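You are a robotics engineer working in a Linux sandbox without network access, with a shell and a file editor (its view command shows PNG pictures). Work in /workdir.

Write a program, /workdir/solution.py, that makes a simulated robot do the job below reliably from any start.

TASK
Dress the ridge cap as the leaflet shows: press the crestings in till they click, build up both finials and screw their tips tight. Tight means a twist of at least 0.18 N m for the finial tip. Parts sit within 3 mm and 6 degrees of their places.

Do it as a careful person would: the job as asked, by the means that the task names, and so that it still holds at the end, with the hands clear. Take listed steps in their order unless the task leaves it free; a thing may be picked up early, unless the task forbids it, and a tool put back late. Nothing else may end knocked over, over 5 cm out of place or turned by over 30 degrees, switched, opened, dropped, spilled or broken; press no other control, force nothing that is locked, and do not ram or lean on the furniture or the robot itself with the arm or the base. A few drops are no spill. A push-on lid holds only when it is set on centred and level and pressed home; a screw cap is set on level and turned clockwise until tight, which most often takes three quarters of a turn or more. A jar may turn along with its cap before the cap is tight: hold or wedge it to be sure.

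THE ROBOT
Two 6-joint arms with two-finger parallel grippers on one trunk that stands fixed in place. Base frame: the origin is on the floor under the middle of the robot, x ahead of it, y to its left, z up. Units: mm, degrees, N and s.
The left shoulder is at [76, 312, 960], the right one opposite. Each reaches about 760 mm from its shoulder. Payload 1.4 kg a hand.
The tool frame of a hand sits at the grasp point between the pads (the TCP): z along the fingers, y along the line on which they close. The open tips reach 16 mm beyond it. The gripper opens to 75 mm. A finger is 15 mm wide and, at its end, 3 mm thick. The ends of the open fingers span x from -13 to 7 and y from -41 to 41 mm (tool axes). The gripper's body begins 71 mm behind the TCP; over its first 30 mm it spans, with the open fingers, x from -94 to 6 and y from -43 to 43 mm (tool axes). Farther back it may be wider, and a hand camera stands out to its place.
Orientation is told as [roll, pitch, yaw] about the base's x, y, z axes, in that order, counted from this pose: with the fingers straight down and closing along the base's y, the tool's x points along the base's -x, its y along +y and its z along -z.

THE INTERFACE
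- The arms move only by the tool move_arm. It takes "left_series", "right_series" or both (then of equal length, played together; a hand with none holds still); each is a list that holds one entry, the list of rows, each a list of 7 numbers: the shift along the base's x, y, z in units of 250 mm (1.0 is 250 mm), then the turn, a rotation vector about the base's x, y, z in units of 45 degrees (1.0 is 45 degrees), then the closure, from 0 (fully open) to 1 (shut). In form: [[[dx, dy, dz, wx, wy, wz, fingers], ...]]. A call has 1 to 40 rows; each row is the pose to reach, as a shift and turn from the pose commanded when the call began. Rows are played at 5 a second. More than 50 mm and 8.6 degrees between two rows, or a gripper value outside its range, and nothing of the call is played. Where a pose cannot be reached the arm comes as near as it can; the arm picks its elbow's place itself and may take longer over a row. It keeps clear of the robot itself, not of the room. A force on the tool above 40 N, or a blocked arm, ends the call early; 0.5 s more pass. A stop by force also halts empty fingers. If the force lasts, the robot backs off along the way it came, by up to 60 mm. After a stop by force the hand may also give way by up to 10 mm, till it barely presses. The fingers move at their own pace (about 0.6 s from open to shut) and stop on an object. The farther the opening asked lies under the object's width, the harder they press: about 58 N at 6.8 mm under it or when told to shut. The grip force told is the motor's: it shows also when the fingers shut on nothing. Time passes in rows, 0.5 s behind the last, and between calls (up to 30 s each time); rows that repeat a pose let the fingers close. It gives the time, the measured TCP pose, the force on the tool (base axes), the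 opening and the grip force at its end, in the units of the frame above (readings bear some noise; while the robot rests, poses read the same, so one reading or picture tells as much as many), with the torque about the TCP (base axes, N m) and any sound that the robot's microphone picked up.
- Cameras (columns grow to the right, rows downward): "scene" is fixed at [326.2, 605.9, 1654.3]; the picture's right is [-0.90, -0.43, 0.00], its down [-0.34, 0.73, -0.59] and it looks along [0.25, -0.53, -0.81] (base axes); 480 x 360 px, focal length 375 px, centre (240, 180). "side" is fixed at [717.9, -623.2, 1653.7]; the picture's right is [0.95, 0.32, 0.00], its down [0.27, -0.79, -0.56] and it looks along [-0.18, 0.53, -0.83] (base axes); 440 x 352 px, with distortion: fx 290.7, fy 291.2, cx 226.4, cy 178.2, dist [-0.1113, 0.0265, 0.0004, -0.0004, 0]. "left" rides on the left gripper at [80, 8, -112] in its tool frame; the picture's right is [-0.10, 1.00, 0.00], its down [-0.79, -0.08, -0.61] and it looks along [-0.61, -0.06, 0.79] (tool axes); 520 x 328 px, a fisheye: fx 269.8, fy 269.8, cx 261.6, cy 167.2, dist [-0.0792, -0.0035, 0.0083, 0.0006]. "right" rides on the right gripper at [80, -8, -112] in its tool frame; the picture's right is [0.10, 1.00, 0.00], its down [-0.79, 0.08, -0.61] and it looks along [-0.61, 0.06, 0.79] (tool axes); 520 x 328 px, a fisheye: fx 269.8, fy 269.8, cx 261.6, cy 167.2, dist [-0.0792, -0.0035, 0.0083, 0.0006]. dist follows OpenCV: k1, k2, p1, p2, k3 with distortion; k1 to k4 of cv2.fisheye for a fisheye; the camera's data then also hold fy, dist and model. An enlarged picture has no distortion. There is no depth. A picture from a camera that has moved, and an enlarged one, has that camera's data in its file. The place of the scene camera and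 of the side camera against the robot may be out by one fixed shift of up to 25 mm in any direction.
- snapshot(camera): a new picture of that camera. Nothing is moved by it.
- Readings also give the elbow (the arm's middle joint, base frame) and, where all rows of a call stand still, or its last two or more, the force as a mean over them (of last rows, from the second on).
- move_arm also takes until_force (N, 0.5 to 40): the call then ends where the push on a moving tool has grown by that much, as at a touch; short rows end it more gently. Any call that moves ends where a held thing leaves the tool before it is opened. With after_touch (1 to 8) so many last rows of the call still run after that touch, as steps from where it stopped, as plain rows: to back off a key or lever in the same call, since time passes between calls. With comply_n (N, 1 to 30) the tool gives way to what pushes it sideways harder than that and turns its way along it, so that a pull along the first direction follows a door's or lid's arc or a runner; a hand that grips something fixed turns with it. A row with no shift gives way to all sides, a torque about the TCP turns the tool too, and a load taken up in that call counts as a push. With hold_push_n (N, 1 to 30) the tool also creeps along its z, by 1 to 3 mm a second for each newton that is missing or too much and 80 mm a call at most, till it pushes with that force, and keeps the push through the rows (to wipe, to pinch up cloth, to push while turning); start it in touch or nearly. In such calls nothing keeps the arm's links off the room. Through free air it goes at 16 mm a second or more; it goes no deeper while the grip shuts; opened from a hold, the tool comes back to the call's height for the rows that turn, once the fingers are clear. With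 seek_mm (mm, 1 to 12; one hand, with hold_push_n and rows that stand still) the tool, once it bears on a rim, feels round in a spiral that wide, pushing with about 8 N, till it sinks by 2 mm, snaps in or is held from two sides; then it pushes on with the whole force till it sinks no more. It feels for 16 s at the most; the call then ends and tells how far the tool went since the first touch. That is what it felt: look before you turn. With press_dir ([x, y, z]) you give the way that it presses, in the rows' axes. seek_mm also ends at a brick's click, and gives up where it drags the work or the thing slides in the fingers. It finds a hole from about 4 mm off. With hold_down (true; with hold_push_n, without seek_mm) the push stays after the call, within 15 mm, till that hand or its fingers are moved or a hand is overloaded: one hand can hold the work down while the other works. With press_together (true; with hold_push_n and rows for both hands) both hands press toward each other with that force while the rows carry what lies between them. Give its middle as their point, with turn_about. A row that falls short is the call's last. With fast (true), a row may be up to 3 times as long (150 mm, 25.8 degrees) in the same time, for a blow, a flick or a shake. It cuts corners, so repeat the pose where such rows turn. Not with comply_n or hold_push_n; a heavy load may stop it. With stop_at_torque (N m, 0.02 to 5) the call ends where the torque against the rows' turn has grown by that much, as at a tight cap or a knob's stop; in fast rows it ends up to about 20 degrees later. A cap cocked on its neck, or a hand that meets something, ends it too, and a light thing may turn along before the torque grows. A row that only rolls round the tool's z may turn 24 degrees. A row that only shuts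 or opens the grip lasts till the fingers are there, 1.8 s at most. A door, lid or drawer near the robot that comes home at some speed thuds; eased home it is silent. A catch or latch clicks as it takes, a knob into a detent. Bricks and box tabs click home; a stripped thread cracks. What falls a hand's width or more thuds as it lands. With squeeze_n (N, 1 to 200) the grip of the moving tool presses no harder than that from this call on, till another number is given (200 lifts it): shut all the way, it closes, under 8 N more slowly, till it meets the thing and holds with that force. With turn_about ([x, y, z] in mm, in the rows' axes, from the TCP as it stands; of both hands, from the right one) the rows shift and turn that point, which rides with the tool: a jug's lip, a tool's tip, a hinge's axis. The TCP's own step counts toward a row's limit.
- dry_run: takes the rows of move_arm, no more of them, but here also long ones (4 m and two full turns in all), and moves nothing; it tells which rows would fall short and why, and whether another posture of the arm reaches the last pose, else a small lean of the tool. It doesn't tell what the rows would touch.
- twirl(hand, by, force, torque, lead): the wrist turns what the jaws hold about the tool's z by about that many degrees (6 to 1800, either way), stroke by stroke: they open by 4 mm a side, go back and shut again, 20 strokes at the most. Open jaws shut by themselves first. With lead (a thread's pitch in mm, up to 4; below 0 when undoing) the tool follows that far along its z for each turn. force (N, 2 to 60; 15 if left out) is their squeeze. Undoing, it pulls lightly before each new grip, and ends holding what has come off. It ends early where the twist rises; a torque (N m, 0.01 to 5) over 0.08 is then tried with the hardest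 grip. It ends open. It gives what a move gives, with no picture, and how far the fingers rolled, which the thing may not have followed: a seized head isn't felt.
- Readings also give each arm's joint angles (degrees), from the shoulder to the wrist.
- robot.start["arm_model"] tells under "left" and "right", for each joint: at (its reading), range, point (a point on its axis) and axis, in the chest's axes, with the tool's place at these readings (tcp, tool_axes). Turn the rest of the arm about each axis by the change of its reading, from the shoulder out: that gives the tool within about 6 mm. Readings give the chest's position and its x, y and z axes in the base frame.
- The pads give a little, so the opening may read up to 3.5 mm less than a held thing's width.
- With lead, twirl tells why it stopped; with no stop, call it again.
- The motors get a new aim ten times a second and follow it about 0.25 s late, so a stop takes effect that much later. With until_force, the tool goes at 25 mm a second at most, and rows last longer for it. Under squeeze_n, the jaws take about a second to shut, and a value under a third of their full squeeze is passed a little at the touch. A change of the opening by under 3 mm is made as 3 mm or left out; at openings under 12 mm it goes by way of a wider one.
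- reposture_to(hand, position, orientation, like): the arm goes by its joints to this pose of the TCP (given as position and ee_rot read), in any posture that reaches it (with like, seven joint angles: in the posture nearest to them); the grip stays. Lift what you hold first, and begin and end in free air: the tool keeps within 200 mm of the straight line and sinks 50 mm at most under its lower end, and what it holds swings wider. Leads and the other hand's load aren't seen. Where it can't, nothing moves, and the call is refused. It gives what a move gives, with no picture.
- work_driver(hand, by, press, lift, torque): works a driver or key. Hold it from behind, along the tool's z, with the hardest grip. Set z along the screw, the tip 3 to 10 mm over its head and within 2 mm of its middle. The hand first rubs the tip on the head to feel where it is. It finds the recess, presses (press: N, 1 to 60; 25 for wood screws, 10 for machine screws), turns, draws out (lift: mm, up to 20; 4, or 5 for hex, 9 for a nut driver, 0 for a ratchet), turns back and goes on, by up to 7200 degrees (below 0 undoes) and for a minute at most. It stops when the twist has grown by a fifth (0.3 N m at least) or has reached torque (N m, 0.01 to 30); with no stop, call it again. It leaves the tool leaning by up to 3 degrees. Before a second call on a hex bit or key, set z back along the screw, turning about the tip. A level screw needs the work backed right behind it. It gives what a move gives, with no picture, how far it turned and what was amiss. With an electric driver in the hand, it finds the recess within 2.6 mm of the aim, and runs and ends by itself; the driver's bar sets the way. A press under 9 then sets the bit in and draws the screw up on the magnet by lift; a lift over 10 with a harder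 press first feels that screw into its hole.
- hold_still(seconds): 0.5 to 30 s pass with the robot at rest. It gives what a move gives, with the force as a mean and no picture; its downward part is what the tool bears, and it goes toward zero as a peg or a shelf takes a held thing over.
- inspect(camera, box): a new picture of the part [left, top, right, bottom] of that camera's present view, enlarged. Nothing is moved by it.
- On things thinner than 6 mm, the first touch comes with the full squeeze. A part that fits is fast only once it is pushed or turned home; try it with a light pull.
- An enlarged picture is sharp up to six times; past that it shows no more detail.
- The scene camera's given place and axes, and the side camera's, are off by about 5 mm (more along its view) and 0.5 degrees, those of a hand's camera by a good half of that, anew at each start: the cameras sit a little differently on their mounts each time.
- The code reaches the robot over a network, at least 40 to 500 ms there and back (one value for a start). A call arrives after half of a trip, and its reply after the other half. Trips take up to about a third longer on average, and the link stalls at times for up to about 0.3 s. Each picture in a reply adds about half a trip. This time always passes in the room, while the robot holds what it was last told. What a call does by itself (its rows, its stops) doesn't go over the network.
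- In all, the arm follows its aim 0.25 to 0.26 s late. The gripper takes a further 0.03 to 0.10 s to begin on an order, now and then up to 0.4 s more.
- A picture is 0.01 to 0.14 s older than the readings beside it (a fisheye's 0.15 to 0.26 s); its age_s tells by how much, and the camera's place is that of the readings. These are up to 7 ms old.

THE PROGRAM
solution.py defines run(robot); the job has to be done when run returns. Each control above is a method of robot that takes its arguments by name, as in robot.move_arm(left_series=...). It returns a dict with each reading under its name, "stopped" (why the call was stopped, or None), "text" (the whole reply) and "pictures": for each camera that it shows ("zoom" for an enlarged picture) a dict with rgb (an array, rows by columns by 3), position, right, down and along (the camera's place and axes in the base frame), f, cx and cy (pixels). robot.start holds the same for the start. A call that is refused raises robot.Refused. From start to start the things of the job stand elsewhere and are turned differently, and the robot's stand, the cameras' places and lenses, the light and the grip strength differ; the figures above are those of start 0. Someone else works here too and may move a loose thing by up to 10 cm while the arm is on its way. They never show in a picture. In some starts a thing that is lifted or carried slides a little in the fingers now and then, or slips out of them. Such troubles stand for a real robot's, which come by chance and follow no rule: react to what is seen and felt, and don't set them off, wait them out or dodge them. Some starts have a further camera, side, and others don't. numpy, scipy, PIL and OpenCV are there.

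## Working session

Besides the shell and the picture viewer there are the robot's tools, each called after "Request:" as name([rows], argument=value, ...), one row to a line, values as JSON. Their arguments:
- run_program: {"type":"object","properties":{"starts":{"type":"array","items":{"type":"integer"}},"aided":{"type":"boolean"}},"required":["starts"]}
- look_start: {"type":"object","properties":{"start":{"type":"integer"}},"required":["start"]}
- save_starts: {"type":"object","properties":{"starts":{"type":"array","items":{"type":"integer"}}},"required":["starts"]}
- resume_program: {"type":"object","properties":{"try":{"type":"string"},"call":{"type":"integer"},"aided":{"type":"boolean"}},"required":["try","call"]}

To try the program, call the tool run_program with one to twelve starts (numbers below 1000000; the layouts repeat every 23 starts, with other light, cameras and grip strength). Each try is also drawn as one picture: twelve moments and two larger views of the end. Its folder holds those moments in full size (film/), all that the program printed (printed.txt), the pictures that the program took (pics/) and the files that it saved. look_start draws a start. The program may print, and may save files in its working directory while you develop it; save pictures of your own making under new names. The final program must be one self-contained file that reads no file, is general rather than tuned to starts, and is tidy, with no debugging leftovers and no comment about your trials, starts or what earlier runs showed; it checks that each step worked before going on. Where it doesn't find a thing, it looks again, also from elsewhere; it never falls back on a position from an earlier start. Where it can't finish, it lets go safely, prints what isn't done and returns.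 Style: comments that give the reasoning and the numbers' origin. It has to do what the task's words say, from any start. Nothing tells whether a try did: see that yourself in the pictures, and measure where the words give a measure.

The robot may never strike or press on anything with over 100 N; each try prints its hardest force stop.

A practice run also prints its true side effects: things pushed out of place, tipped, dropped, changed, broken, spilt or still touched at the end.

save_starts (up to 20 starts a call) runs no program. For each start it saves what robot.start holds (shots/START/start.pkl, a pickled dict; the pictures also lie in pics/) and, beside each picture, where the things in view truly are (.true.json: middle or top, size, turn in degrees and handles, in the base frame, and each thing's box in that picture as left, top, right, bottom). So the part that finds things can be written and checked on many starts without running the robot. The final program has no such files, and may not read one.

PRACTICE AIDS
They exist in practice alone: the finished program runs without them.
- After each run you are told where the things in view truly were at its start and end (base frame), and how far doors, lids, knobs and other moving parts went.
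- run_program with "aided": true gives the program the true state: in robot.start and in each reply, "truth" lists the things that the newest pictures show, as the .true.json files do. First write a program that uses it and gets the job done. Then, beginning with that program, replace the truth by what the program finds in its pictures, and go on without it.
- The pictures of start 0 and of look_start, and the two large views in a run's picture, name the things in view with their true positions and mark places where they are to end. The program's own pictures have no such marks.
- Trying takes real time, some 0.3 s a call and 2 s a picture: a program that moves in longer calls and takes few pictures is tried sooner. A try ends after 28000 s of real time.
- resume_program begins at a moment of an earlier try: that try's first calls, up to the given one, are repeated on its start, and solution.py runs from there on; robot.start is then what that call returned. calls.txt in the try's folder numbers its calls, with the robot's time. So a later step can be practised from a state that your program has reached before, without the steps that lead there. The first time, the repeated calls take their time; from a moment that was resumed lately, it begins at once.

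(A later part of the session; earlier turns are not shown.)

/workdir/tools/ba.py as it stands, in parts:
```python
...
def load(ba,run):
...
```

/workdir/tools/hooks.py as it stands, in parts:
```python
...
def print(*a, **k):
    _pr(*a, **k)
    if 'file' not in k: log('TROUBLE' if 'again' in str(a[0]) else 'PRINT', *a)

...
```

Request:
run_program(starts=[46,47,48,49,50,51,52,53,54,55,56,57], aided=true)

```text
start 46: the program ran to its end; ended at 2201 s after 1417 calls; force stops 0; side effects: none; picture: runs/046_start46/film.png
truly, at the start (base frame, mm): end hood middle [773.0, 346.0, 767.0], turned 68.0 degrees; weather washer middle [454.0, 254.0, 744.0], turned 76.0 degrees; finial pedestal middle [571.0, 234.0, 758.0], turned 84.0 degrees; finial globe middle [560.0, 321.0, 762.0], turned 56.0 degrees; finial collar middle [453.0, 319.0, 746.0], turned 77.0 degrees; end hood middle [676.0, -369.0, 767.0], turned -94.0 degrees; weather washer middle [650.0, -468.0, 744.0], turned -98.0 degrees; finial pedestal middle [459.0, -441.0, 758.0], turned -117.0 degrees; finial globe middle [574.0, -339.0, 762.0], turned -76.0 degrees; finial collar middle [495.0, -323.0, 746.0], turned -77.0 degrees; lily cresting middle [527.0, 68.0, 793.0], turned -97.0 degrees; clover cresting middle [518.0, -4.0, 783.0], turned -97.0 degrees; ring cresting middle [536.0, 139.0, 774.0], turned -97.0 degrees; finial tip middle [538.0, 441.0, 779.0], turned -117.0 degrees; lily cresting middle [514.0, -238.0, 793.0], turned -99.0 degrees; clover cresting middle [537.0, -96.0, 783.0], turned -99.0 degrees
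truly, at the end (base frame, mm): end hood middle [671.0, 143.0, 775.0], turned 89.0 degrees; weather washer middle [670.0, 128.0, 806.0], turned 76.0 degrees; finial pedestal middle [671.0, 128.0, 828.0], turned 75.0 degrees; finial globe middle [669.0, 127.0, 868.0], turned 53.0 degrees; finial collar middle [670.0, 127.0, 896.0], turned 97.0 degrees; end hood middle [669.0, -243.0, 775.0], turned -90.0 degrees; weather washer middle [669.0, -229.0, 806.0], turned -77.0 degrees; finial pedestal middle [669.0, -229.0, 828.0], turned -86.0 degrees; finial globe middle [668.0, -229.0, 868.0], turned -49.0 degrees; finial collar middle [669.0, -229.0, 896.0], turned -11.0 degrees; lily cresting middle [670.0, -25.0, 825.0], turned -91.0 degrees; clover cresting middle [670.0, 25.0, 816.0], turned -90.0 degrees; ring cresting middle [670.0, 74.0, 806.0], turned -90.0 degrees; finial tip middle [670.0, 127.0, 941.0], turned -151.0 degrees; lily cresting middle [670.0, -75.0, 825.0], turned -90.0 degrees; clover cresting middle [670.0, -125.0, 816.0], turned -90.0 degrees
Trying again: the clover doesn't click.
The ridge cap is dressed and both tips are tight.

start 47: the program ran to its end; ended at 1679 s after 1209 calls; force stops 0; side effects: none; picture: runs/046_start47/film.png
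truly, at the start (base frame, mm): end hood middle [737.0, 316.0, 767.0], turned 76.0 degrees; weather washer middle [450.0, 264.0, 744.0], turned 91.0 degrees; finial pedestal middle [573.0, 277.0, 758.0], turned 98.0 degrees; finial globe middle [581.0, 378.0, 762.0], turned 124.0 degrees; finial collar middle [500.0, 338.0, 746.0], turned 74.0 degrees; end hood middle [685.0, -429.0, 767.0], turned -64.0 degrees; weather washer middle [550.0, -428.0, 744.0], turned -87.0 degrees; finial pedestal middle [478.0, -451.0, 758.0], turned -119.0 degrees; finial globe middle [558.0, -327.0, 762.0], turned -85.0 degrees; finial collar middle [436.0, -308.0, 746.0], turned -92.0 degrees; lily cresting middle [548.0, 81.0, 793.0], turned -99.0 degrees; clover cresting middle [536.0, 10.0, 783.0], turned -99.0 degrees; ring cresting middle [559.0, 152.0, 774.0], turned -99.0 degrees; finial tip middle [612.0, 449.0, 779.0], turned -66.0 degrees; lily cresting middle [558.0, -231.0, 793.0], turned -70.0 degrees; clover cresting middle [509.0, -96.0, 783.0], turned -70.0 degrees
truly, at the end (base frame, mm): end hood middle [670.0, 142.0, 775.0], turned 89.0 degrees; weather washer middle [669.0, 128.0, 806.0], turned 97.0 degrees; finial pedestal middle [671.0, 127.0, 828.0], turned 78.0 degrees; finial globe middle [671.0, 127.0, 868.0], turned 93.0 degrees; finial collar middle [669.0, 127.0, 896.0], turned 71.0 degrees; end hood middle [672.0, -243.0, 775.0], turned -89.0 degrees; weather washer middle [671.0, -228.0, 806.0], turned -89.0 degrees; finial pedestal middle [671.0, -229.0, 828.0], turned -91.0 degrees; finial globe middle [670.0, -229.0, 868.0], turned -20.0 degrees; finial collar middle [670.0, -230.0, 896.0], turned -38.0 degrees; lily cresting middle [670.0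, -26.0, 825.0], turned -90.0 degrees; clover cresting middle [670.0, 24.0, 816.0], turned -90.0 degrees; ring cresting middle [670.0, 74.0, 806.0], turned -89.0 degrees; finial tip middle [670.0, 127.0, 941.0], turned -101.0 degrees; lily cresting middle [670.0, -76.0, 825.0], turned -90.0 degrees; clover cresting middle [670.0, -126.0, 816.0], turned -90.0 degrees
The ridge cap is dressed and both tips are tight.

start 48: the program ran to its end; ended at 1916 s after 1327 calls; force stops 0; side effects: none; picture: runs/046_start48/film.png
truly, at the start (base frame, mm): end hood middle [765.0, 297.0, 767.0], turned 54.0 degrees; weather washer middle [451.0, 246.0, 744.0], turned 113.0 degrees; finial pedestal middle [561.0, 126.0, 758.0], turned 119.0 degrees; finial globe middle [551.0, 353.0, 762.0], turned 84.0 degrees; finial collar middle [547.0, 289.0, 746.0], turned 82.0 degrees; end hood middle [749.0, -373.0, 767.0], turned -84.0 degrees; weather washer middle [611.0, -492.0, 744.0], turned -118.0 degrees; finial pedestal middle [504.0, -464.0, 758.0], turned -99.0 degrees; finial globe middle [552.0, -339.0, 762.0], turned -103.0 degrees; finial collar middle [459.0, -333.0, 746.0], turned -73.0 degrees; lily cresting middle [477.0, 85.0, 793.0], turned -87.0 degrees; clover cresting middle [480.0, 13.0, 783.0], turned -87.0 degrees; ring cresting middle [473.0, 157.0, 774.0], turned -87.0 degrees; finial tip middle [486.0, 364.0, 779.0], turned -66.0 degrees; lily cresting middle [494.0, -249.0, 793.0], turned -101.0 degrees; clover cresting middle [522.0, -108.0, 783.0], turned -101.0 degrees
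truly, at the end (base frame, mm): end hood middle [672.0, 143.0, 775.0], turned 89.0 degrees; weather washer middle [671.0, 128.0, 806.0], turned 108.0 degrees; finial pedestal middle [671.0, 128.0, 828.0], turned 105.0 degrees; finial globe middle [671.0, 127.0, 868.0], turned 2.0 degrees; finial collar middle [670.0, 127.0, 896.0], turned 71.0 degrees; end hood middle [670.0, -243.0, 775.0], turned -90.0 degrees; weather washer middle [670.0, -228.0, 806.0], turned -47.0 degrees; finial pedestal middle [670.0, -228.0, 828.0], turned -69.0 degrees; finial globe middle [669.0, -229.0, 868.0], turned -76.0 degrees; finial collar middle [669.0, -229.0, 896.0], turned 131.0 degrees; lily cresting middle [670.0, -26.0, 825.0], turned -90.0 degrees; clover cresting middle [670.0, 24.0, 816.0], turned -90.0 degrees; ring cresting middle [670.0, 74.0, 806.0], turned -90.0 degrees; finial tip middle [671.0, 127.0, 941.0], turned -100.0 degrees; lily cresting middle [670.0, -76.0, 825.0], turned -90.0 degrees; clover cresting middle [670.0, -126.0, 816.0], turned -90.0 degrees
The ridge cap is dressed and both tips are tight.

start 49: the program ran to its end; ended at 2500 s after 1314 calls; force stops 0; side effects: none; picture: runs/046_start49/film.png
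truly, at the start (base frame, mm): end hood middle [737.0, 342.0, 767.0], turned 80.0 degrees; weather washer middle [461.0, 220.0, 744.0], turned 59.0 degrees; finial pedestal middle [554.0, 237.0, 758.0], turned 75.0 degrees; finial globe middle [553.0, 310.0, 762.0], turned 92.0 degrees; finial collar middle [476.0, 289.0, 746.0], turned 75.0 degrees; end hood middle [741.0, -367.0, 767.0], turned -87.0 degrees; weather washer middle [545.0, -469.0, 744.0], turned -85.0 degrees; finial pedestal middle [462.0, -432.0, 758.0], turned -73.0 degrees; finial globe middle [562.0, -301.0, 762.0], turned -99.0 degrees; finial collar middle [549.0, -373.0, 746.0], turned -101.0 degrees; lily cresting middle [495.0, 66.0, 793.0], turned -108.0 degrees; clover cresting middle [472.0, -2.0, 783.0], turned -108.0 degrees; ring cresting middle [517.0, 134.0, 774.0], turned -108.0 degrees; finial tip middle [565.0, 456.0, 779.0], turned -96.0 degrees; lily cresting middle [479.0, -242.0, 793.0], turned -96.0 degrees; clover cresting middle [493.0, -99.0, 783.0], turned -96.0 degrees
truly, at the end (base frame, mm): end hood middle [672.0, 142.0, 775.0], turned 90.0 degrees; weather washer middle [671.0, 128.0, 806.0], turned 68.0 degrees; finial pedestal middle [672.0, 128.0, 828.0], turned 67.0 degrees; finial globe middle [670.0, 127.0, 868.0], turned 88.0 degrees; finial collar middle [670.0, 126.0, 896.0], turned -68.0 degrees; end hood middle [669.0, -243.0, 775.0], turned -90.0 degrees; weather washer middle [669.0, -228.0, 806.0], turned -66.0 degrees; finial pedestal middle [669.0, -228.0, 828.0], turned -44.0 degrees; finial globe middle [669.0, -229.0, 868.0], turned -91.0 degrees; finial collar middle [668.0, -229.0, 896.0], turned -101.0 degrees; lily cresting middle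 [670.0, -26.0, 825.0], turned -91.0 degrees; clover cresting middle [670.0, 24.0, 816.0], turned -90.0 degrees; ring cresting middle [670.0, 74.0, 806.0], turned -90.0 degrees; finial tip middle [671.0, 127.0, 941.0], turned -139.0 degrees; lily cresting middle [670.0, -76.0, 825.0], turned -90.0 degrees; clover cresting middle [670.0, -126.0, 816.0], turned -91.0 degrees
Trying again: the collar isn't where it was.
The ridge cap is dressed and both tips are tight.

start 50: the program ran to its end; ended at 2270 s after 1371 calls; force stops 0; side effects: none; picture: runs/046_start50/film.png
truly, at the start (base frame, mm): end hood middle [792.0, 262.0, 767.0], turned 76.0 degrees; weather washer middle [474.0, 231.0, 744.0], turned 71.0 degrees; finial pedestal middle [576.0, 282.0, 758.0], turned 81.0 degrees; finial globe middle [639.0, 364.0, 762.0], turned 103.0 degrees; finial collar middle [459.0, 306.0, 746.0], turned 58.0 degrees; end hood middle [811.0, -459.0, 767.0], turned -58.0 degrees; weather washer middle [555.0, -495.0, 744.0], turned -68.0 degrees; finial pedestal middle [460.0, -403.0, 758.0], turned -82.0 degrees; finial globe middle [635.0, -377.0, 762.0], turned -66.0 degrees; finial collar middle [509.0, -331.0, 746.0], turned -54.0 degrees; lily cresting middle [479.0, 89.0, 793.0], turned -70.0 degrees; clover cresting middle [504.0, 22.0, 783.0], turned -70.0 degrees; ring cresting middle [455.0, 157.0, 774.0], turned -70.0 degrees; finial tip middle [560.0, 399.0, 779.0], turned -99.0 degrees; lily cresting middle [504.0, -229.0, 793.0], turned -80.0 degrees; clover cresting middle [478.0, -87.0, 783.0], turned -80.0 degrees
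truly, at the end (base frame, mm): end hood middle [672.0, 142.0, 775.0], turned 89.0 degrees; weather washer middle [671.0, 128.0, 806.0], turned 41.0 degrees; finial pedestal middle [672.0, 127.0, 828.0], turned 48.0 degrees; finial globe middle [670.0, 127.0, 868.0], turned 97.0 degrees; finial collar middle [670.0, 126.0, 896.0], turned -20.0 degrees; end hood middle [669.0, -243.0, 775.0], turned -90.0 degrees; weather washer middle [669.0, -228.0, 806.0], turned -49.0 degrees; finial pedestal middle [669.0, -228.0, 828.0], turned -61.0 degrees; finial globe middle [668.0, -228.0, 868.0], turned -56.0 degrees; finial collar middle [668.0, -228.0, 896.0], turned -54.0 degrees; lily cresting middle [670.0, -26.0, 825.0], turned -90.0 degrees; clover cresting middle [670.0, 24.0, 816.0], turned -90.0 degrees; ring cresting middle [671.0, 74.0, 806.0], turned -89.0 degrees; finial tip middle [671.0, 127.0, 941.0], turned -133.0 degrees; lily cresting middle [670.0, -76.0, 825.0], turned -90.0 degrees; clover cresting middle [670.0, -126.0, 816.0], turned -90.0 degrees
Trying again: there is no room for the hood.
Trying again: the hood isn't where it was.
The ridge cap is dressed and both tips are tight.

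start 51: the program ran to its end; ended at 1892 s after 1282 calls; force stops 0; side effects: none; picture: runs/046_start51/film.png
truly, at the start (base frame, mm): end hood middle [683.0, 263.0, 767.0], turned 93.0 degrees; weather washer middle [479.0, 234.0, 744.0], turned 87.0 degrees; finial pedestal middle [559.0, 288.0, 758.0], turned 71.0 degrees; finial globe middle [584.0, 368.0, 762.0], turned 89.0 degrees; finial collar middle [449.0, 294.0, 746.0], turned 90.0 degrees; end hood middle [695.0, -418.0, 767.0], turned -95.0 degrees; weather washer middle [453.0, -474.0, 744.0], turned -98.0 degrees; finial pedestal middle [503.0, -408.0, 758.0], turned -110.0 degrees; finial globe middle [553.0, -320.0, 762.0], turned -89.0 degrees; finial collar middle [445.0, -329.0, 746.0], turned -96.0 degrees; lily cresting middle [515.0, 79.0, 793.0], turned -109.0 degrees; clover cresting middle [492.0, 10.0, 783.0], turned -109.0 degrees; ring cresting middle [539.0, 147.0, 774.0], turned -109.0 degrees; finial tip middle [437.0, 400.0, 779.0], turned -92.0 degrees; lily cresting middle [457.0, -245.0, 793.0], turned -92.0 degrees; clover cresting middle [461.0, -101.0, 783.0], turned -92.0 degrees
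truly, at the end (base frame, mm): end hood middle [672.0, 142.0, 775.0], turned 89.0 degrees; weather washer middle [670.0, 128.0, 806.0], turned 146.0 degrees; finial pedestal middle [670.0, 127.0, 828.0], turned 45.0 degrees; finial globe middle [670.0, 127.0, 868.0], turned 64.0 degrees; finial collar middle [670.0, 127.0, 896.0], turned 22.0 degrees; end hood middle [669.0, -243.0, 775.0], turned -90.0 degrees; weather washer middle [669.0, -229.0, 806.0], turned -63.0 degrees; finial pedestal middle [669.0, -228.0, 828.0], turned -90.0 degrees; finial globe middle [668.0, -229.0, 868.0], turned -57.0 degrees; finial collar middle [669.0, -229.0, 896.0], turned 31.0 degrees; lily cresting middle [670.0, -26.0, 825.0], turned -91.0 degrees; clover cresting middle [670.0, 24.0, 816.0], turned -90.0 degrees; ring cresting middle [671.0, 74.0, 806.0], turned -90.0 degrees; finial tip middle [671.0, 127.0, 941.0], turned -130.0 degrees; lily cresting middle [670.0, -76.0, 825.0], turned -91.0 degrees; clover cresting middle [670.0, -126.0, 816.0], turned -90.0 degrees
Trying again: the washer isn't in the hand.
The ridge cap is dressed and both tips are tight.

start 52: the program ran to its end; ended at 1998 s after 1439 calls; force stops 0; side effects: none; picture: runs/046_start52/film.png
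truly, at the start (base frame, mm): end hood middle [773.0, 342.0, 767.0], turned 60.0 degrees; weather washer middle [604.0, 322.0, 744.0], turned 106.0 degrees; finial pedestal middle [591.0, 224.0, 758.0], turned 90.0 degrees; finial globe middle [627.0, 390.0, 762.0], turned 97.0 degrees; finial collar middle [486.0, 279.0, 746.0], turned 87.0 degrees; end hood middle [745.0, -371.0, 767.0], turned -98.0 degrees; weather washer middle [621.0, -406.0, 744.0], turned -112.0 degrees; finial pedestal middle [480.0, -432.0, 758.0], turned -61.0 degrees; finial globe middle [552.0, -291.0, 762.0], turned -75.0 degrees; finial collar middle [558.0, -360.0, 746.0], turned -68.0 degrees; lily cresting middle [510.0, 83.0, 793.0], turned -82.0 degrees; clover cresting middle [520.0, 12.0, 783.0], turned -82.0 degrees; ring cresting middle [501.0, 155.0, 774.0], turned -82.0 degrees; finial tip middle [548.0, 445.0, 779.0], turned -114.0 degrees; lily cresting middle [466.0, -219.0, 793.0], turned -85.0 degrees; clover cresting middle [453.0, -75.0, 783.0], turned -85.0 degrees
truly, at the end (base frame, mm): end hood middle [670.0, 142.0, 775.0], turned 89.0 degrees; weather washer middle [670.0, 128.0, 806.0], turned 98.0 degrees; finial pedestal middle [671.0, 127.0, 828.0], turned 79.0 degrees; finial globe middle [669.0, 127.0, 868.0], turned 55.0 degrees; finial collar middle [669.0, 127.0, 896.0], turned 82.0 degrees; end hood middle [670.0, -244.0, 775.0], turned -90.0 degrees; weather washer middle [670.0, -229.0, 806.0], turned -74.0 degrees; finial pedestal middle [670.0, -229.0, 828.0], turned -34.0 degrees; finial globe middle [669.0, -229.0, 868.0], turned -59.0 degrees; finial collar middle [669.0, -230.0, 896.0], turned 8.0 degrees; lily cresting middle [670.0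, -26.0, 825.0], turned -90.0 degrees; clover cresting middle [670.0, 24.0, 816.0], turned -90.0 degrees; ring cresting middle [670.0, 74.0, 806.0], turned -90.0 degrees; finial tip middle [670.0, 127.0, 941.0], turned -165.0 degrees; lily cresting middle [670.0, -76.0, 825.0], turned -90.0 degrees; clover cresting middle [670.0, -126.0, 816.0], turned -90.0 degrees
Trying again: the hood isn't in the hand.
The ridge cap is dressed and both tips are tight.

start 53: the program ran to its end; ended at 1976 s after 1399 calls; force stops 0; side effects: none; picture: runs/046_start53/film.png
truly, at the start (base frame, mm): end hood middle [758.0, 357.0, 767.0], turned 107.0 degrees; weather washer middle [477.0, 251.0, 744.0], turned 68.0 degrees; finial pedestal middle [564.0, 263.0, 758.0], turned 67.0 degrees; finial globe middle [640.0, 278.0, 762.0], turned 74.0 degrees; finial collar middle [501.0, 348.0, 746.0], turned 66.0 degrees; end hood middle [681.0, -483.0, 767.0], turned -98.0 degrees; weather washer middle [537.0, -438.0, 744.0], turned -95.0 degrees; finial pedestal middle [468.0, -448.0, 758.0], turned -91.0 degrees; finial globe middle [630.0, -383.0, 762.0], turned -87.0 degrees; finial collar middle [578.0, -253.0, 746.0], turned -90.0 degrees; lily cresting middle [471.0, 70.0, 793.0], turned -80.0 degrees; clover cresting middle [483.0, -1.0, 783.0], turned -80.0 degrees; ring cresting middle [459.0, 141.0, 774.0], turned -80.0 degrees; finial tip middle [603.0, 425.0, 779.0], turned -103.0 degrees; lily cresting middle [512.0, -233.0, 793.0], turned -93.0 degrees; clover cresting middle [520.0, -89.0, 783.0], turned -93.0 degrees
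truly, at the end (base frame, mm): end hood middle [671.0, 143.0, 775.0], turned 88.0 degrees; weather washer middle [671.0, 127.0, 806.0], turned 77.0 degrees; finial pedestal middle [671.0, 127.0, 828.0], turned 47.0 degrees; finial globe middle [670.0, 128.0, 868.0], turned 54.0 degrees; finial collar middle [670.0, 126.0, 896.0], turned 153.0 degrees; end hood middle [671.0, -244.0, 775.0], turned -89.0 degrees; weather washer middle [670.0, -229.0, 806.0], turned -53.0 degrees; finial pedestal middle [671.0, -229.0, 828.0], turned -59.0 degrees; finial globe middle [670.0, -229.0, 868.0], turned -81.0 degrees; finial collar middle [670.0, -230.0, 896.0], turned 30.0 degrees; lily cresting middle [670.0, -26.0, 825.0], turned -90.0 degrees; clover cresting middle [670.0, 24.0, 816.0], turned -90.0 degrees; ring cresting middle [670.0, 74.0, 806.0], turned -89.0 degrees; finial tip middle [670.0, 127.0, 941.0], turned -137.0 degrees; lily cresting middle [670.0, -76.0, 825.0], turned -90.0 degrees; clover cresting middle [670.0, -126.0, 816.0], turned -90.0 degrees
Trying again: the hood sticks on its rod.
The ridge cap is dressed and both tips are tight.

start 54: the program ran to its end; ended at 1911 s after 1311 calls; force stops 0; side effects: none; picture: runs/046_start54/film.png
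truly, at the start (base frame, mm): end hood middle [779.0, 318.0, 767.0], turned 105.0 degrees; weather washer middle [572.0, 231.0, 744.0], turned 119.0 degrees; finial pedestal middle [663.0, 269.0, 758.0], turned 98.0 degrees; finial globe middle [568.0, 382.0, 762.0], turned 112.0 degrees; finial collar middle [473.0, 279.0, 746.0], turned 108.0 degrees; end hood middle [753.0, -443.0, 767.0], turned -86.0 degrees; weather washer middle [561.0, -408.0, 744.0], turned -124.0 degrees; finial pedestal middle [471.0, -407.0, 758.0], turned -86.0 degrees; finial globe middle [539.0, -312.0, 762.0], turned -112.0 degrees; finial collar middle [460.0, -335.0, 746.0], turned -70.0 degrees; lily cresting middle [516.0, 82.0, 793.0], turned -113.0 degrees; clover cresting middle [488.0, 15.0, 783.0], turned -113.0 degrees; ring cresting middle [544.0, 148.0, 774.0], turned -113.0 degrees; finial tip middle [544.0, 303.0, 779.0], turned -125.0 degrees; lily cresting middle [463.0, -192.0, 793.0], turned -123.0 degrees; clover cresting middle [540.0, -70.0, 783.0], turned -123.0 degrees
truly, at the end (base frame, mm): end hood middle [670.0, 143.0, 775.0], turned 89.0 degrees; weather washer middle [670.0, 128.0, 806.0], turned 118.0 degrees; finial pedestal middle [670.0, 128.0, 828.0], turned 67.0 degrees; finial globe middle [669.0, 127.0, 868.0], turned 84.0 degrees; finial collar middle [670.0, 127.0, 896.0], turned 93.0 degrees; end hood middle [670.0, -244.0, 775.0], turned -89.0 degrees; weather washer middle [670.0, -229.0, 806.0], turned -95.0 degrees; finial pedestal middle [669.0, -229.0, 828.0], turned -57.0 degrees; finial globe middle [669.0, -229.0, 868.0], turned -100.0 degrees; finial collar middle [669.0, -229.0, 896.0], turned -64.0 degrees; lily cresting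 middle [670.0, -25.0, 825.0], turned -89.0 degrees; clover cresting middle [670.0, 25.0, 816.0], turned -90.0 degrees; ring cresting middle [670.0, 75.0, 806.0], turned -89.0 degrees; finial tip middle [670.0, 128.0, 941.0], turned -149.0 degrees; lily cresting middle [670.0, -75.0, 825.0], turned -90.0 degrees; clover cresting middle [670.0, -125.0, 816.0], turned -90.0 degrees
The ridge cap is dressed and both tips are tight.

start 55: the program ran to its end; ended at 1996 s after 1451 calls; force stops 0; side effects: none; picture: runs/046_start55/film.png
truly, at the start (base frame, mm): end hood middle [718.0, 359.0, 767.0], turned 87.0 degrees; weather washer middle [468.0, 210.0, 744.0], turned 58.0 degrees; finial pedestal middle [551.0, 127.0, 758.0], turned 101.0 degrees; finial globe middle [570.0, 368.0, 762.0], turned 111.0 degrees; finial collar middle [527.0, 241.0, 746.0], turned 83.0 degrees; end hood middle [799.0, -425.0, 767.0], turned -110.0 degrees; weather washer middle [618.0, -515.0, 744.0], turned -121.0 degrees; finial pedestal middle [459.0, -445.0, 758.0], turned -93.0 degrees; finial globe middle [558.0, -332.0, 762.0], turned -123.0 degrees; finial collar middle [585.0, -400.0, 746.0], turned -86.0 degrees; lily cresting middle [474.0, 64.0, 793.0], turned -94.0 degrees; clover cresting middle [470.0, -8.0, 783.0], turned -94.0 degrees; ring cresting middle [479.0, 136.0, 774.0], turned -94.0 degrees; finial tip middle [458.0, 376.0, 779.0], turned -88.0 degrees; lily cresting middle [471.0, -228.0, 793.0], turned -115.0 degrees; clover cresting middle [533.0, -98.0, 783.0], turned -115.0 degrees
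truly, at the end (base frame, mm): end hood middle [670.0, 143.0, 775.0], turned 89.0 degrees; weather washer middle [669.0, 128.0, 806.0], turned 102.0 degrees; finial pedestal middle [669.0, 128.0, 828.0], turned 97.0 degrees; finial globe middle [670.0, 128.0, 868.0], turned 72.0 degrees; finial collar middle [668.0, 127.0, 896.0], turned -156.0 degrees; end hood middle [671.0, -243.0, 775.0], turned -89.0 degrees; weather washer middle [670.0, -229.0, 806.0], turned -109.0 degrees; finial pedestal middle [671.0, -228.0, 828.0], turned -61.0 degrees; finial globe middle [670.0, -229.0, 868.0], turned -93.0 degrees; finial collar middle [670.0, -229.0, 896.0], turned -41.0 degrees; lily cresting middle [670.0, -26.0, 825.0], turned -90.0 degrees; clover cresting middle [670.0, 24.0, 816.0], turned -90.0 degrees; ring cresting middle [669.0, 74.0, 806.0], turned -89.0 degrees; finial tip middle [669.0, 127.0, 941.0], turned -126.0 degrees; lily cresting middle [670.0, -76.0, 825.0], turned -90.0 degrees; clover cresting middle [670.0, -126.0, 816.0], turned -90.0 degrees
Trying again: the hood isn't in the hand.
The ridge cap is dressed and both tips are tight.

start 56: the program ran to its end; ended at 2067 s after 1360 calls; force stops 0; side effects: none; picture: runs/046_start56/film.png
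truly, at the start (base frame, mm): end hood middle [691.0, 341.0, 767.0], turned 102.0 degrees; weather washer middle [561.0, 283.0, 744.0], turned 85.0 degrees; finial pedestal middle [549.0, 198.0, 758.0], turned 94.0 degrees; finial globe middle [701.0, 249.0, 762.0], turned 94.0 degrees; finial collar middle [574.0, 345.0, 746.0], turned 93.0 degrees; end hood middle [676.0, -413.0, 767.0], turned -119.0 degrees; weather washer middle [589.0, -521.0, 744.0], turned -114.0 degrees; finial pedestal middle [455.0, -407.0, 758.0], turned -67.0 degrees; finial globe middle [531.0, -325.0, 762.0], turned -101.0 degrees; finial collar middle [450.0, -263.0, 746.0], turned -72.0 degrees; lily cresting middle [458.0, 60.0, 793.0], turned -93.0 degrees; clover cresting middle [454.0, -12.0, 783.0], turned -93.0 degrees; ring cresting middle [463.0, 132.0, 774.0], turned -93.0 degrees; finial tip middle [445.0, 396.0, 779.0], turned -127.0 degrees; lily cresting middle [543.0, -247.0, 793.0], turned -86.0 degrees; clover cresting middle [533.0, -103.0, 783.0], turned -86.0 degrees
truly, at the end (base frame, mm): end hood middle [671.0, 143.0, 775.0], turned 89.0 degrees; weather washer middle [671.0, 128.0, 806.0], turned 72.0 degrees; finial pedestal middle [671.0, 127.0, 828.0], turned 83.0 degrees; finial globe middle [670.0, 128.0, 868.0], turned 89.0 degrees; finial collar middle [670.0, 127.0, 896.0], turned 106.0 degrees; end hood middle [670.0, -243.0, 775.0], turned -90.0 degrees; weather washer middle [670.0, -228.0, 806.0], turned -94.0 degrees; finial pedestal middle [670.0, -228.0, 828.0], turned -37.0 degrees; finial globe middle [670.0, -228.0, 868.0], turned -123.0 degrees; finial collar middle [669.0, -229.0, 896.0], turned -68.0 degrees; lily cresting middle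 [670.0, -25.0, 825.0], turned -91.0 degrees; clover cresting middle [670.0, 25.0, 816.0], turned -91.0 degrees; ring cresting middle [670.0, 75.0, 806.0], turned -90.0 degrees; finial tip middle [670.0, 128.0, 941.0], turned -177.0 degrees; lily cresting middle [670.0, -75.0, 825.0], turned -90.0 degrees; clover cresting middle [670.0, -125.0, 816.0], turned -91.0 degrees
Trying again: the clover doesn't click.
The ridge cap is dressed and both tips are tight.

start 57: the program ran to its end; ended at 1892 s after 1226 calls; force stops 0; side effects: none; picture: runs/046_start57/film.png
truly, at the start (base frame, mm): end hood middle [764.0, 357.0, 767.0], turned 88.0 degrees; weather washer middle [494.0, 244.0, 744.0], turned 117.0 degrees; finial pedestal middle [629.0, 275.0, 758.0], turned 68.0 degrees; finial globe middle [630.0, 381.0, 762.0], turned 77.0 degrees; finial collar middle [529.0, 359.0, 746.0], turned 112.0 degrees; end hood middle [696.0, -440.0, 767.0], turned -104.0 degrees; weather washer middle [588.0, -407.0, 744.0], turned -129.0 degrees; finial pedestal middle [491.0, -464.0, 758.0], turned -105.0 degrees; finial globe middle [660.0, -345.0, 762.0], turned -91.0 degrees; finial collar middle [543.0, -327.0, 746.0], turned -123.0 degrees; lily cresting middle [480.0, 78.0, 793.0], turned -98.0 degrees; clover cresting middle [470.0, 7.0, 783.0], turned -98.0 degrees; ring cresting middle [490.0, 149.0, 774.0], turned -98.0 degrees; finial tip middle [536.0, 302.0, 779.0], turned -69.0 degrees; lily cresting middle [514.0, -231.0, 793.0], turned -70.0 degrees; clover cresting middle [464.0, -95.0, 783.0], turned -70.0 degrees
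truly, at the end (base frame, mm): end hood middle [671.0, 143.0, 775.0], turned 90.0 degrees; weather washer middle [670.0, 128.0, 806.0], turned 116.0 degrees; finial pedestal middle [671.0, 127.0, 828.0], turned 17.0 degrees; finial globe middle [669.0, 128.0, 868.0], turned 55.0 degrees; finial collar middle [670.0, 126.0, 896.0], turned -150.0 degrees; end hood middle [671.0, -244.0, 775.0], turned -89.0 degrees; weather washer middle [671.0, -228.0, 806.0], turned 170.0 degrees; finial pedestal middle [671.0, -228.0, 828.0], turned -78.0 degrees; finial globe middle [669.0, -229.0, 868.0], turned -52.0 degrees; finial collar middle [670.0, -229.0, 896.0], turned -101.0 degrees; lily cresting middle [670.0, -26.0, 825.0], turned -90.0 degrees; clover cresting middle [670.0, 24.0, 816.0], turned -89.0 degrees; ring cresting middle [670.0, 74.0, 806.0], turned -89.0 degrees; finial tip middle [670.0, 127.0, 941.0], turned -95.0 degrees; lily cresting middle [670.0, -76.0, 825.0], turned -90.0 degrees; clover cresting middle [670.0, -126.0, 816.0], turned -90.0 degrees
The ridge cap is dressed and both tips are tight.
```

```bash
cd /workdir; W=170 ./E 046 "TROUBLE|Error|thud|left the tool|RAKED|SETDOWN|SCREWED" | cut -c1-110 | grep -v SCREWED; grep -h SCREWED runs/046*/log.txt | sed 's/.*SCREWED h \([-0-9.]*\).*\[\([0-9.]*\), \([-0-9.]*\), \([0-9.]*\)\].*/\1:\4/' | tr '\n' ' '; echo; grep -h "TIGHTEN True" runs/046*/log.txt | awk '{printf "%s ", $5}'
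```

```text
== runs/046_start46
[200 351s] TROUBLE Trying again: the clover doesn't click.
== runs/046_start47
== runs/046_start48
== runs/046_start49
[799 1527s] TROUBLE Trying again: the collar isn't where it was.
== runs/046_start50
[394 633s] TROUBLE Trying again: there is no room for the hood.
[481 778s] RAKED [ 763.36 -448.34 740.08] -62.32755496259009 [775, -455, 767] yaw -56 tilt 0 z [740, 794] err 
[494 809s] SETDOWN [('tip', array([549., -71.]), '')]
[501 846s] TROUBLE Trying again: the hood isn't where it was.
[544 920s] SETDOWN [('hood', array([ 682., -525.]), ' [686, -535, 767] yaw -88 tilt 0 z [740, 794] err [-3.85 
== runs/046_start51
[505 797s] EXTRA {'heard': 'thud', 'stopped in row 7 (left hand)': 'the held thing left the tool'}
[505 797s] TROUBLE Trying again: the washer isn't in the hand.
== runs/046_start52
[424 634s] SETDOWN [('hood', array([720., 300.]), ' [735, 320, 767] yaw 60 tilt 0 z [740, 794] err [-7.39 -7.5
[444 667s] EXTRA {'stopped in row 7 (left hand)': 'the held thing left the tool'}
[444 667s] TROUBLE Trying again: the hood isn't in the hand.
[676 1032s] SETDOWN [('washer', array([ 603., -412.]), ' [621, -406, 744] yaw -112 tilt 0 z [740, 748] err [-1
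== runs/046_start53
[497 767s] TROUBLE Trying again: the hood sticks on its rod.
== runs/046_start54
[428 649s] SETDOWN [('hood', array([668., 462.]), ' [653, 478, 767] yaw 127 tilt 0 z [740, 794] err [ 6.44 -3.
== runs/046_start55
[512 750s] RAKED [ 777.69 -396.03 739.79] -107.67960964881937 [760, -419, 767] yaw -109 tilt 0 z [740, 794] er
[526 778s] SETDOWN [('tip', array([555., -16.]), '')]
[574 846s] SETDOWN [('hood', array([ 708., -415.]), ' [706, -438, 767] yaw -90 tilt 0 z [740, 794] err [2.53 7
[600 888s] EXTRA {'stopped in row 6 (right hand)': 'the held thing left the tool'}
[600 888s] TROUBLE Trying again: the hood isn't in the hand.
== runs/046_start56
[293 466s] TROUBLE Trying again: the clover doesn't click.
== runs/046_start57
-0.3:941.0 [1411 3229s] SCREWED h 0.2  -0.0:941.0 [1203 2804s] SCREWED h 0.0  0.5:941.0 [1321 3092s] SCREWED h 0.4  -0.2:941.0 [1308 3579s] SCREWED h 0.1  -0.1:941.0 [1365 3396s] SCREWED h 0.4  -0.4:941.0 [1276 3056s] SCREWED h 0.1  -0.1:941.0 [1433 3083s] SCREWED h 0.3  -0.1:941.0 [1393 3156s] SCREWED h 0.1  -0.1:941.0 [1305 3111s] SCREWED h 0.3  0.0:941.0 [1445 3137s] SCREWED h 0.4  0.0:941.0 [1354 3089s] SCREWED h 0.8  -0.0:941.0 [1220 3003s] SCREWED h 0.1  
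0.49 0.62 0.52 0.52 0.47 0.53 0.52 0.61 0.5 0.52 0.57 0.74 0.66 0.38 0.5 0.48 0.51 0.6 0.66 0.54 0.55 0.5 0.57 0.51 
```

```bash
cd /workdir; ./F 046_start46 176 232 175 | grep -v "settle\|sight" | head -16; echo; ./F 046_start56 268 320 175 | grep -v "settle\|sight" | head -16; python3 - <<'EOF'
import pickle,numpy as np
np.set_printoptions(precision=1,suppress=True)
for run,n in (('046_start46',200),('046_start56',293)):
    M=pickle.load(open('/workdir/runs/%s/moves.pkl'%run,'rb'))
    print(run)
    for m in M:
        if n-7<=m['n']<=n: print('  ',m['n'],m['by'],m['held'],m['t'],m['tool'][:3,3],m['w'],m['F'],m['done'])
EOF
```

```text
[177 309s] TAKEN clover w 20.4 in-hand off [-0.1 -2.11 -0.02] [-1.12 0.1 0.02] TRUE [518, -4, 825] yaw -98 tilt 0 z [788, 863] err [-8.41 9.27 -0.18]
[191 330s] LINED clover off [ 0.72 -0.19 19.82] [-0.31 -0.19 0.02] F [-1.9, 0.2, 0.1] w 20.4 J3 59 TRUE [669, 25, 834] yaw -90 tilt 0 z [797, 872] err [-9.29 10.87 -0.81]
[192 332s] ENTER clover off [ 1.1 -0.78 5.19] [-0.11 0.04 -0.01] F [0.2, 0.2, 0.5] w 20.4 J3 60 TRUE [669, 24, 821] yaw -90 tilt 0 z [784, 859] err [-8.6 12.36 -2.44]
[196 341s] EXTRA {'stopped in row 6 (left hand)': 'the arm was blocked'}
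[198 347s] EXTRA {'stopped in row 7 (left hand)': 'the arm was blocked'}
[200 351s] EXTRA {'stopped in row 7 (left hand)': 'the arm was blocked'}
[200 351s] TROUBLE Trying again: the clover doesn't click.
[211 366s] INHAND clover [-0.01 -0.53 0.84] [-0.25 0.02 -0.01] q 0.40 w 21.1 TRUE [673, 25, 835] yaw -90 tilt 8 z [797, 874] err [-13.77 10.56 -0.78]
[211 366s] LINED clover off [ 0.3 0.42 20.83] [ 0.01 -0.04 -0.09] F [-2.9, 1.7, -0.8] w 21.1 J3 59 TRUE [673, 25, 835] yaw -90 tilt 8 z [797, 874] err [-13.77 10.56 -0.78]
[218 378s] INHAND clover [ 0.23 -8.35 0.19] [-8.13 -0.26 -0.28] q 0.65 w 21.1 TRUE [671, 27, 827] yaw -90 tilt 8 z [789, 866] err [-8.97 9.7 -0.68]

[272 425s] TAKEN clover w 20.4 in-hand off [ 0.28 1.35 -0.76] [ 0.47 -0.24 -0. ] TRUE [537, -103, 830] yaw -86 tilt 1 z [793, 868] err [-17.05 -8.07 0.29]
[283 443s] LINED clover off [-0.28 0.14 23.47] [-0.33 0.04 0.17] F [-1.9, -1.1, -1.1] w 20.4 J3 61 TRUE [669, -125, 838] yaw -90 tilt 0 z [800, 875] err [-16.99 -11.16 -1.23]
[285 447s] ENTER clover off [-0.6 0.15 4.36] [-0. 0.13 -0.12] F [0.5, 0.6, 1.1] w 20.4 J3 62 TRUE [669, -126, 822] yaw -90 tilt 0 z [784, 859] err [-16.88 -10.45 -4.33]
[289 457s] EXTRA {'stopped in row 7 (right hand)': 'the arm was blocked'}
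[291 461s] EXTRA {'stopped in row 7 (right hand)': 'the arm was blocked'}
[293 466s] EXTRA {'stopped in row 7 (right hand)': 'the arm was blocked'}
[293 466s] TROUBLE Trying again: the clover doesn't click.
[304 480s] LINED clover off [-0.84 -0.16 17.94] [-0.5 0.09 0.1 ] F [0.5, 0.5, 0.3] w 20.4 J3 61 TRUE [672, -126, 832] yaw -90 tilt 8 z [794, 870] err [-19.81 -10.72 -0.72]
[311 490s] INHAND clover [-0.45 -7.12 -0.81] [-6.51 0.51 -0.14] q 0.74 w 20.4 TRUE [669, -127, 830] yaw -90 tilt 7 z [792, 868] err [-15.6 -11.18 -2.02]
046_start46
   193 follow clover 259.4 [651.   34.2 849.6] 20.4 [-0.4, -0.1, 4.2] True
   194 press clover 261.7 [652.4  37.6 856.8] 20.4 [-3.7, 1.6, -0.5] True
   195 press clover 264.4 [647.2  34.3 863.4] 20.4 [-3.3, 3.2, 0.0] True
   196 press clover 266.4 [639.8  37.  847. ] 21.1 [-2.1, 0.4, 2.2] False
   198 press clover 269.5 [636.1  39.1 839. ] 21.1 [5.9, -1.3, 0.3] False
   200 press clover 272.8 [638.3  39.4 842.8] 21.1 [-0.7, 1.7, 1.8] False
046_start56
   286 follow clover 365.4 [ 646.3 -135.6  851.5] 20.3 [-1.4, -0.1, 4.3] True
   287 press clover 367.8 [ 645.5 -136.5  855.7] 20.3 [-4.6, -1.5, -0.5] True
   288 press clover 370.2 [ 644.9 -134.7  859.7] 20.4 [-4.7, -0.9, 0.6] True
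   289 press clover 372.2 [ 639.5 -134.9  850.2] 20.5 [-3.0, -0.7, 0.9] False
   291 press clover 375.4 [ 635.4 -135.8  842.7] 20.5 [1.4, 0.1, 0.0] False
   293 press clover 378.5 [ 635.4 -136.5  841.5] 20.5 [3.5, 0.6, 1.3] False
```

```bash
cd /workdir; ./F 046_start53 468 530 185 | grep -v "sight" | head -24; echo;  ./F 046_start50 355 400 175 | grep -v "settle\|sight" | head
```

```text
[474 728s] settle [-3.02 0.71 -3.07 -0.19 0.66 0.1 ] -> [-1.69 -0.12 -2.75 -0.23 0.52 -0.09] tries 4 J3 92
[479 735s] settle [-2.99 0.57 -3.31 -0.27 0.66 0.09] -> [-1.11 0.01 -1.39 -0.23 0.38 -0.03] tries 2 J3 92
[483 741s] settle [-2.71 0.68 -3.03 -0.3 0.62 0.1 ] -> [-1.23 0.69 -2.91 -0.27 0.48 0.06] tries 1 J3 92
[487 748s] settle [-2.67 0.63 -3.3 -0.34 0.72 0.14] -> [-1.31 -1.4 -2.93 -0.24 0.6 -0.07] tries 1 J3 92
[491 755s] settle [-2.63 0.65 -3.31 -0.3 0.74 0.13] -> [-1.2 -1.27 -2.95 -0.22 0.56 -0.04] tries 1 J3 92
[495 762s] settle [-2.3 0.71 -3.39 -0.23 0.7 0.19] -> [-1.24 -0.18 -3.17 -0.14 0.58 -0.01] tries 1 J3 92
[495 762s] LINED hood off [-0.19 1.24 53.47] [0.58 0.14 0.01] F [0.8, 0.3, -1.9] w 32.2 J3 92 TRUE [669, -242, 830] yaw -88 tilt 1 z [801, 858] err [-15.07 -4.57 -2.4 ]
[497 767s] TROUBLE Trying again: the hood sticks on its rod.
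[509 790s] settle [ 2.08 2.6 3.41 0.03 -1.4 -0.31] -> [-0.21 -0.29 0.59 -0.53 -0.62 -0.26] tries 2 J3 79
[514 797s] settle [-1.28 1.21 0.69 -0.41 -0.78 -0.18] -> [ 0.09 0.03 0.23 -0.37 -0.67 0.57] tries 2 J3 79
[517 800s] LINED hood off [ 0.58 1.06 176.3 ] [-0.67 0.36 -0.46] F [0.2, 0.9, -0.3] w 32 J3 79 TRUE [667, -242, 952] yaw -88 tilt 2 z [924, 981] err [-13.04 -5.25 -1.57]
[519 805s] ENTER hood off [ 1.21 1.51 152.36] [-0.32 -0.19 -0.33] F [1.1, -0.4, 0.6] w 32 J3 83 TRUE [669, -244, 931] yaw -88 tilt 1 z [902, 959] err [-14.73 -3.64 -4.37]
[527 824s] settle [-3.03 1.23 2.69 0.15 0.67 0.32] -> [-2.05 0.15 -1.46 0.02 0.5 0.08] tries 4 J3 94

[355 570s] ENTER ring off [ 0.93 -0.13 5.21] [-0.36 -0.07 0.23] F [-4.7, -1, -0.1] w 36 J3 75 
[357 575s] EXTRA {'heard': 'snap'}
[357 575s] PRESS ring off [2.88 0.09 1.81] [-0.71 0.03 0.13] F [0.2, 0, -3.3] w 36 J3 76 
[365 587s] FITTED ring -1 [-0.26 -0.06 0.29 0.01 -0.01 0.06] proof 0.60 
[365 591s] PLAN hood left 3.37 lean 67.5 [792.78 243.52 739.02] bearing -4
[394 632s] TAKEN hood w 32.4 in-hand off [-0.38 0.9 0.07] [ 1.95 -0.05 0.04] TRUE [787, 262, 794] yaw 75 tilt 2 z [765, 822] err [ 5.91 -5.59 -1.46]
[394 633s] TROUBLE Trying again: there is no room for the hood.
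```

```bash
cd /workdir; cat > /tmp/ps.py <<'EOF'
import pickle,numpy as np,glob,sys,re
np.set_printoptions(precision=0,suppress=True)
for run in sorted(sum((glob.glob('/workdir/runs/%s_start*'%r) for r in sys.argv[1:]),[])):
    M=pickle.load(open(run+'/moves.pkl','rb')); out=[]; cur=None
    for i,m in enumerate(M):
        if m['by']=='press':
            if cur is None: cur=[m['held'][0]+m['arm'][0].upper()]; z=M[i-1]['tool'][:3,3]
            d=m['tool'][:3,3]-z; cur.append('%+.0f%s'%(d[2],'' if m['done'] else '!'))
        elif cur: out.append(cur[0]+''.join(cur[1:])); cur=None
    print(run.split('/')[-1],' '.join(out))
EOF
python3 /tmp/ps.py 043 046
```

```text
043_start23 lR+1 lR-1 cL+1 cR+1 rL-0 rR+0
043_start24 lR-0 lR+8+1 cL+1 cR+4+7-4! rL+0-1 rR+0
043_start25 lR+10+0!-10!-14!-14! lR+11-2!-8!-71!+10 lR-19+9+20-11-94! lR+17-0+21-68!-67!
043_start26 lR-1 lR+1 cL-0 cR+0 rL+3+0 rR+3+3-4!
043_start27 lR+0 lR+6-1 cL+19-4! cR-2 rL+8+0 rR-1
043_start29 lR-1 lR+0 cL-3 cR-3 rL+6+13-4! rR+3+0
043_start30 lR+2 lR-1 cL+6-5! cR-0 rL+6+1 rR+2+6-2!-6!
043_start31 lL-1 lR+0 cL-0 cR+0 rL-1 rR-1
043_start32 lR+5-2! lR+0 cL+4-1 rL+8+1 rR+0
043_start33 lR+10+2 lR+6+2 cR+1 rL-1 rR+1
043_start34 lR+0 lR+3-2! cL+0 cR+4+0 rL-1 rR+1+0
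043_start7 lR+1 lR+2-2! cL-0 cR-2 rL+4+2 rR+1
046_start46 lR+6-1! lR+9+0 cL+7+14-3!-11!-7! cL+14+18-19!-24! cR+1 rL+1 rR-2
046_start47 lR+1 lR+7+0 cL-1 cR+3+1 rL+0 rR+5+1
046_start48 lR+7+1 lR+2 cL+0 cR+3-1 rL+1-5! rR+0
046_start49 lR-1 lR+1 cL+1 cR+1 rL+4+2 rR+0
046_start50 lR+1 lR-1 cL-2 cR-2 rL-1 rR+1
046_start51 lR-0 lR-0 cL+1 cR-0 rL+1 rR+0
046_start52 lR+0 cL+5-1 cR+2+1 rL+2-1! rR+2+2-4!
046_start53 lR+6-2! lR+1 cL+1 cR+3+1 rL+6-1 rR+2+2
046_start54 lL-1 lR-1 cL+4-2! cR+1-1 rL-0-2 rR+1
046_start55 lR-1 cL+14+0 cR-0 rL-1 rR-0
046_start56 lR+1 lR+8+1 cL+7+2 cR+4+8-1!-9!-10! cR+6-2 rL+4+1 rR+1
046_start57 lR+7-1! lR-2 cL-1 cR-1 rL+5-0 rR+0
```

```bash
cd /workdir; cat > /tmp/ps2.py <<'EOF'
import pickle,numpy as np,glob,sys,re,collections
np.set_printoptions(precision=1,suppress=True,linewidth=200)
D=collections.defaultdict(list)
for run in sorted(sum((glob.glob('/workdir/runs/%s_start*'%r) for r in sys.argv[1:]),[])):
    if run.endswith('043_start25'): continue
    M=pickle.load(open(run+'/moves.pkl','rb')); k=0
    for i,m in enumerate(M):
        if m['by']=='press':
            if M[i-1]['by']!='press': k=0; z=M[i-1]['tool'][:3,3]
            last=M[i+1]['by']!='press'
            D[(m['held'][0]+m['arm'][0].upper(),k,last)].append(m['tool'][:3,3]-z); k+=1
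for key in sorted(D):
    v=np.array(D[key]); print(key,len(v),v.mean(0),v.std(0))
M=pickle.load(open('/workdir/runs/046_start46/moves.pkl','rb'))
for m in M:
    if m['n'] in (194,198): print(m['q0'],m['aims'][2]-m['q0'],m['t'])
EOF
python3 /tmp/ps2.py 042 043 046; grep -h "stopped in" runs/046*/log.txt | sed 's/.*EXTRA//; s/(left hand)//; s/(right hand)//' | cut -c1-110 | sort | uniq -c | sort -rn | head
```

```text
('cL', 0, False) 10 [0.9 1.  9.1] [1.7 3.  5. ]
('cL', 0, True) 19 [-0.4  0.4 -0. ] [1.2 2.  1.2]
('cL', 1, False) 2 [-0.1 -1.1 15.7] [3.7 1.1 1.9]
('cL', 1, True) 8 [-1.1  1.1 -1.1] [1.1 1.8 2.4]
('cL', 2, False) 2 [-16.    4.2 -10.6] [4.8 1.4 8. ]
('cL', 3, False) 1 [-14.9   4.8 -10.6] [0. 0. 0.]
('cL', 3, True) 1 [-17.4   6.3 -23.7] [0. 0. 0.]
('cL', 4, True) 1 [-12.7   5.1  -6.8] [0. 0. 0.]
('cR', 0, False) 13 [-0.2 -0.4  3.4] [1.  1.6 1.4]
('cR', 0, True) 16 [-0.1 -0.3 -0.3] [0.9 1.7 1.2]
('cR', 1, False) 2 [-0.5 -0.9  7.5] [0.8 1.8 0.7]
('cR', 1, True) 11 [-0.6  0.  -0.6] [1.1 1.7 1.3]
('cR', 2, False) 1 [-6.8  0.7 -1.3] [0. 0. 0.]
('cR', 2, True) 1 [-2.7 -2.2 -4.5] [0. 0. 0.]
('cR', 3, False) 1 [-10.9  -0.3  -8.8] [0. 0. 0.]
('cR', 4, True) 1 [-10.9  -0.9 -10. ] [0. 0. 0.]
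('lL', 0, False) 1 [-0.1 -2.1  6.2] [0. 0. 0.]
('lL', 0, True) 2 [ 1.6  1.  -1. ] [1.9 0.7 0.1]
('lL', 1, True) 1 [-3.6 -2.1 -5.2] [0. 0. 0.]
('lR', 0, False) 18 [-0.5 -0.7  6.3] [1.4 1.  1.9]
('lR', 0, True) 35 [-0.8  0.   0.3] [0.8 1.7 1.1]
('lR', 1, True) 18 [-1.6 -0.3 -0.7] [1.8 1.3 1.5]
('rL', 0, False) 18 [-0.1 -0.1  4.3] [0.9 1.9 2.6]
('rL', 0, True) 11 [-0.4 -0.  -0.2] [1.  1.5 0.8]
('rL', 1, False) 2 [ 0.4 -2.5 11.2] [0.7 2.2 1.5]
('rL', 1, True) 16 [-0.9  0.2 -0.3] [1.3 1.9 1.8]
('rL', 2, True) 2 [-4.9 -0.8 -3.3] [0.8 0.6 0.9]
('rR', 0, False) 9 [-0.  -0.5  3.2] [0.5 1.2 1.3]
('rR', 0, True) 20 [0.  0.2 0.2] [0.6 1.5 0.8]
('rR', 1, False) 3 [-0.6 -0.1  3.6] [0.5 0.5 1.5]
('rR', 1, True) 6 [ 0.  -0.3  0.7] [1.  1.1 0.9]
('rR', 2, False) 1 [-3.5 -0.9 -1.7] [0. 0. 0.]
('rR', 2, True) 2 [-3.8 -1.2 -4. ] [0.  1.4 0.1]
('rR', 3, True) 1 [-7.4 -1.5 -5.5] [0. 0. 0.]
[ 29.6  59.5  60.1   4.8 113.9  22.2] [ 0.  10.4  6.7 20.7 -3.6 -0.5] 261.7
[ 29.8  56.   67.7  -0.1 113.2  23. ] [-0.2 21.9  4.3 41.5 -5.7 -1.7] 269.5
     14  {'stopped in row 3 ': 'the torque grew by the amount asked; the commanded pose is now the measured one'}
     10  {'stopped in row 16 ': 'the torque grew by the amount asked; the commanded pose is now the measured one'}
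      8  {'heard': 'snap', 'stopped in row 7 ': 'the arm was blocked; the commanded pose is now the measured one'}
      6  {'stopped in row 7 ': 'the arm was blocked; the commanded pose is now the measured one'}
      4  {'stopped in row 4 ': 'the torque grew by the amount asked; the commanded pose is now the measured one'}
      4  {'stopped in row 2 ': 'the torque grew by the amount asked; the commanded pose is now the measured one'}
      2  {'stopped in row 6 ': 'the arm was blocked; the commanded pose is now the measured one'}
      2  {'stopped in row 15 ': 'the torque grew by the amount asked; the commanded pose is now the measured one'}
      1  {'stopped in row 8 ': 'the torque grew by the amount asked; the commanded pose is now the measured one'}
      1  {'stopped in row 7 ': 'the torque grew by the amount asked; the commanded pose is now the measured one'}
```

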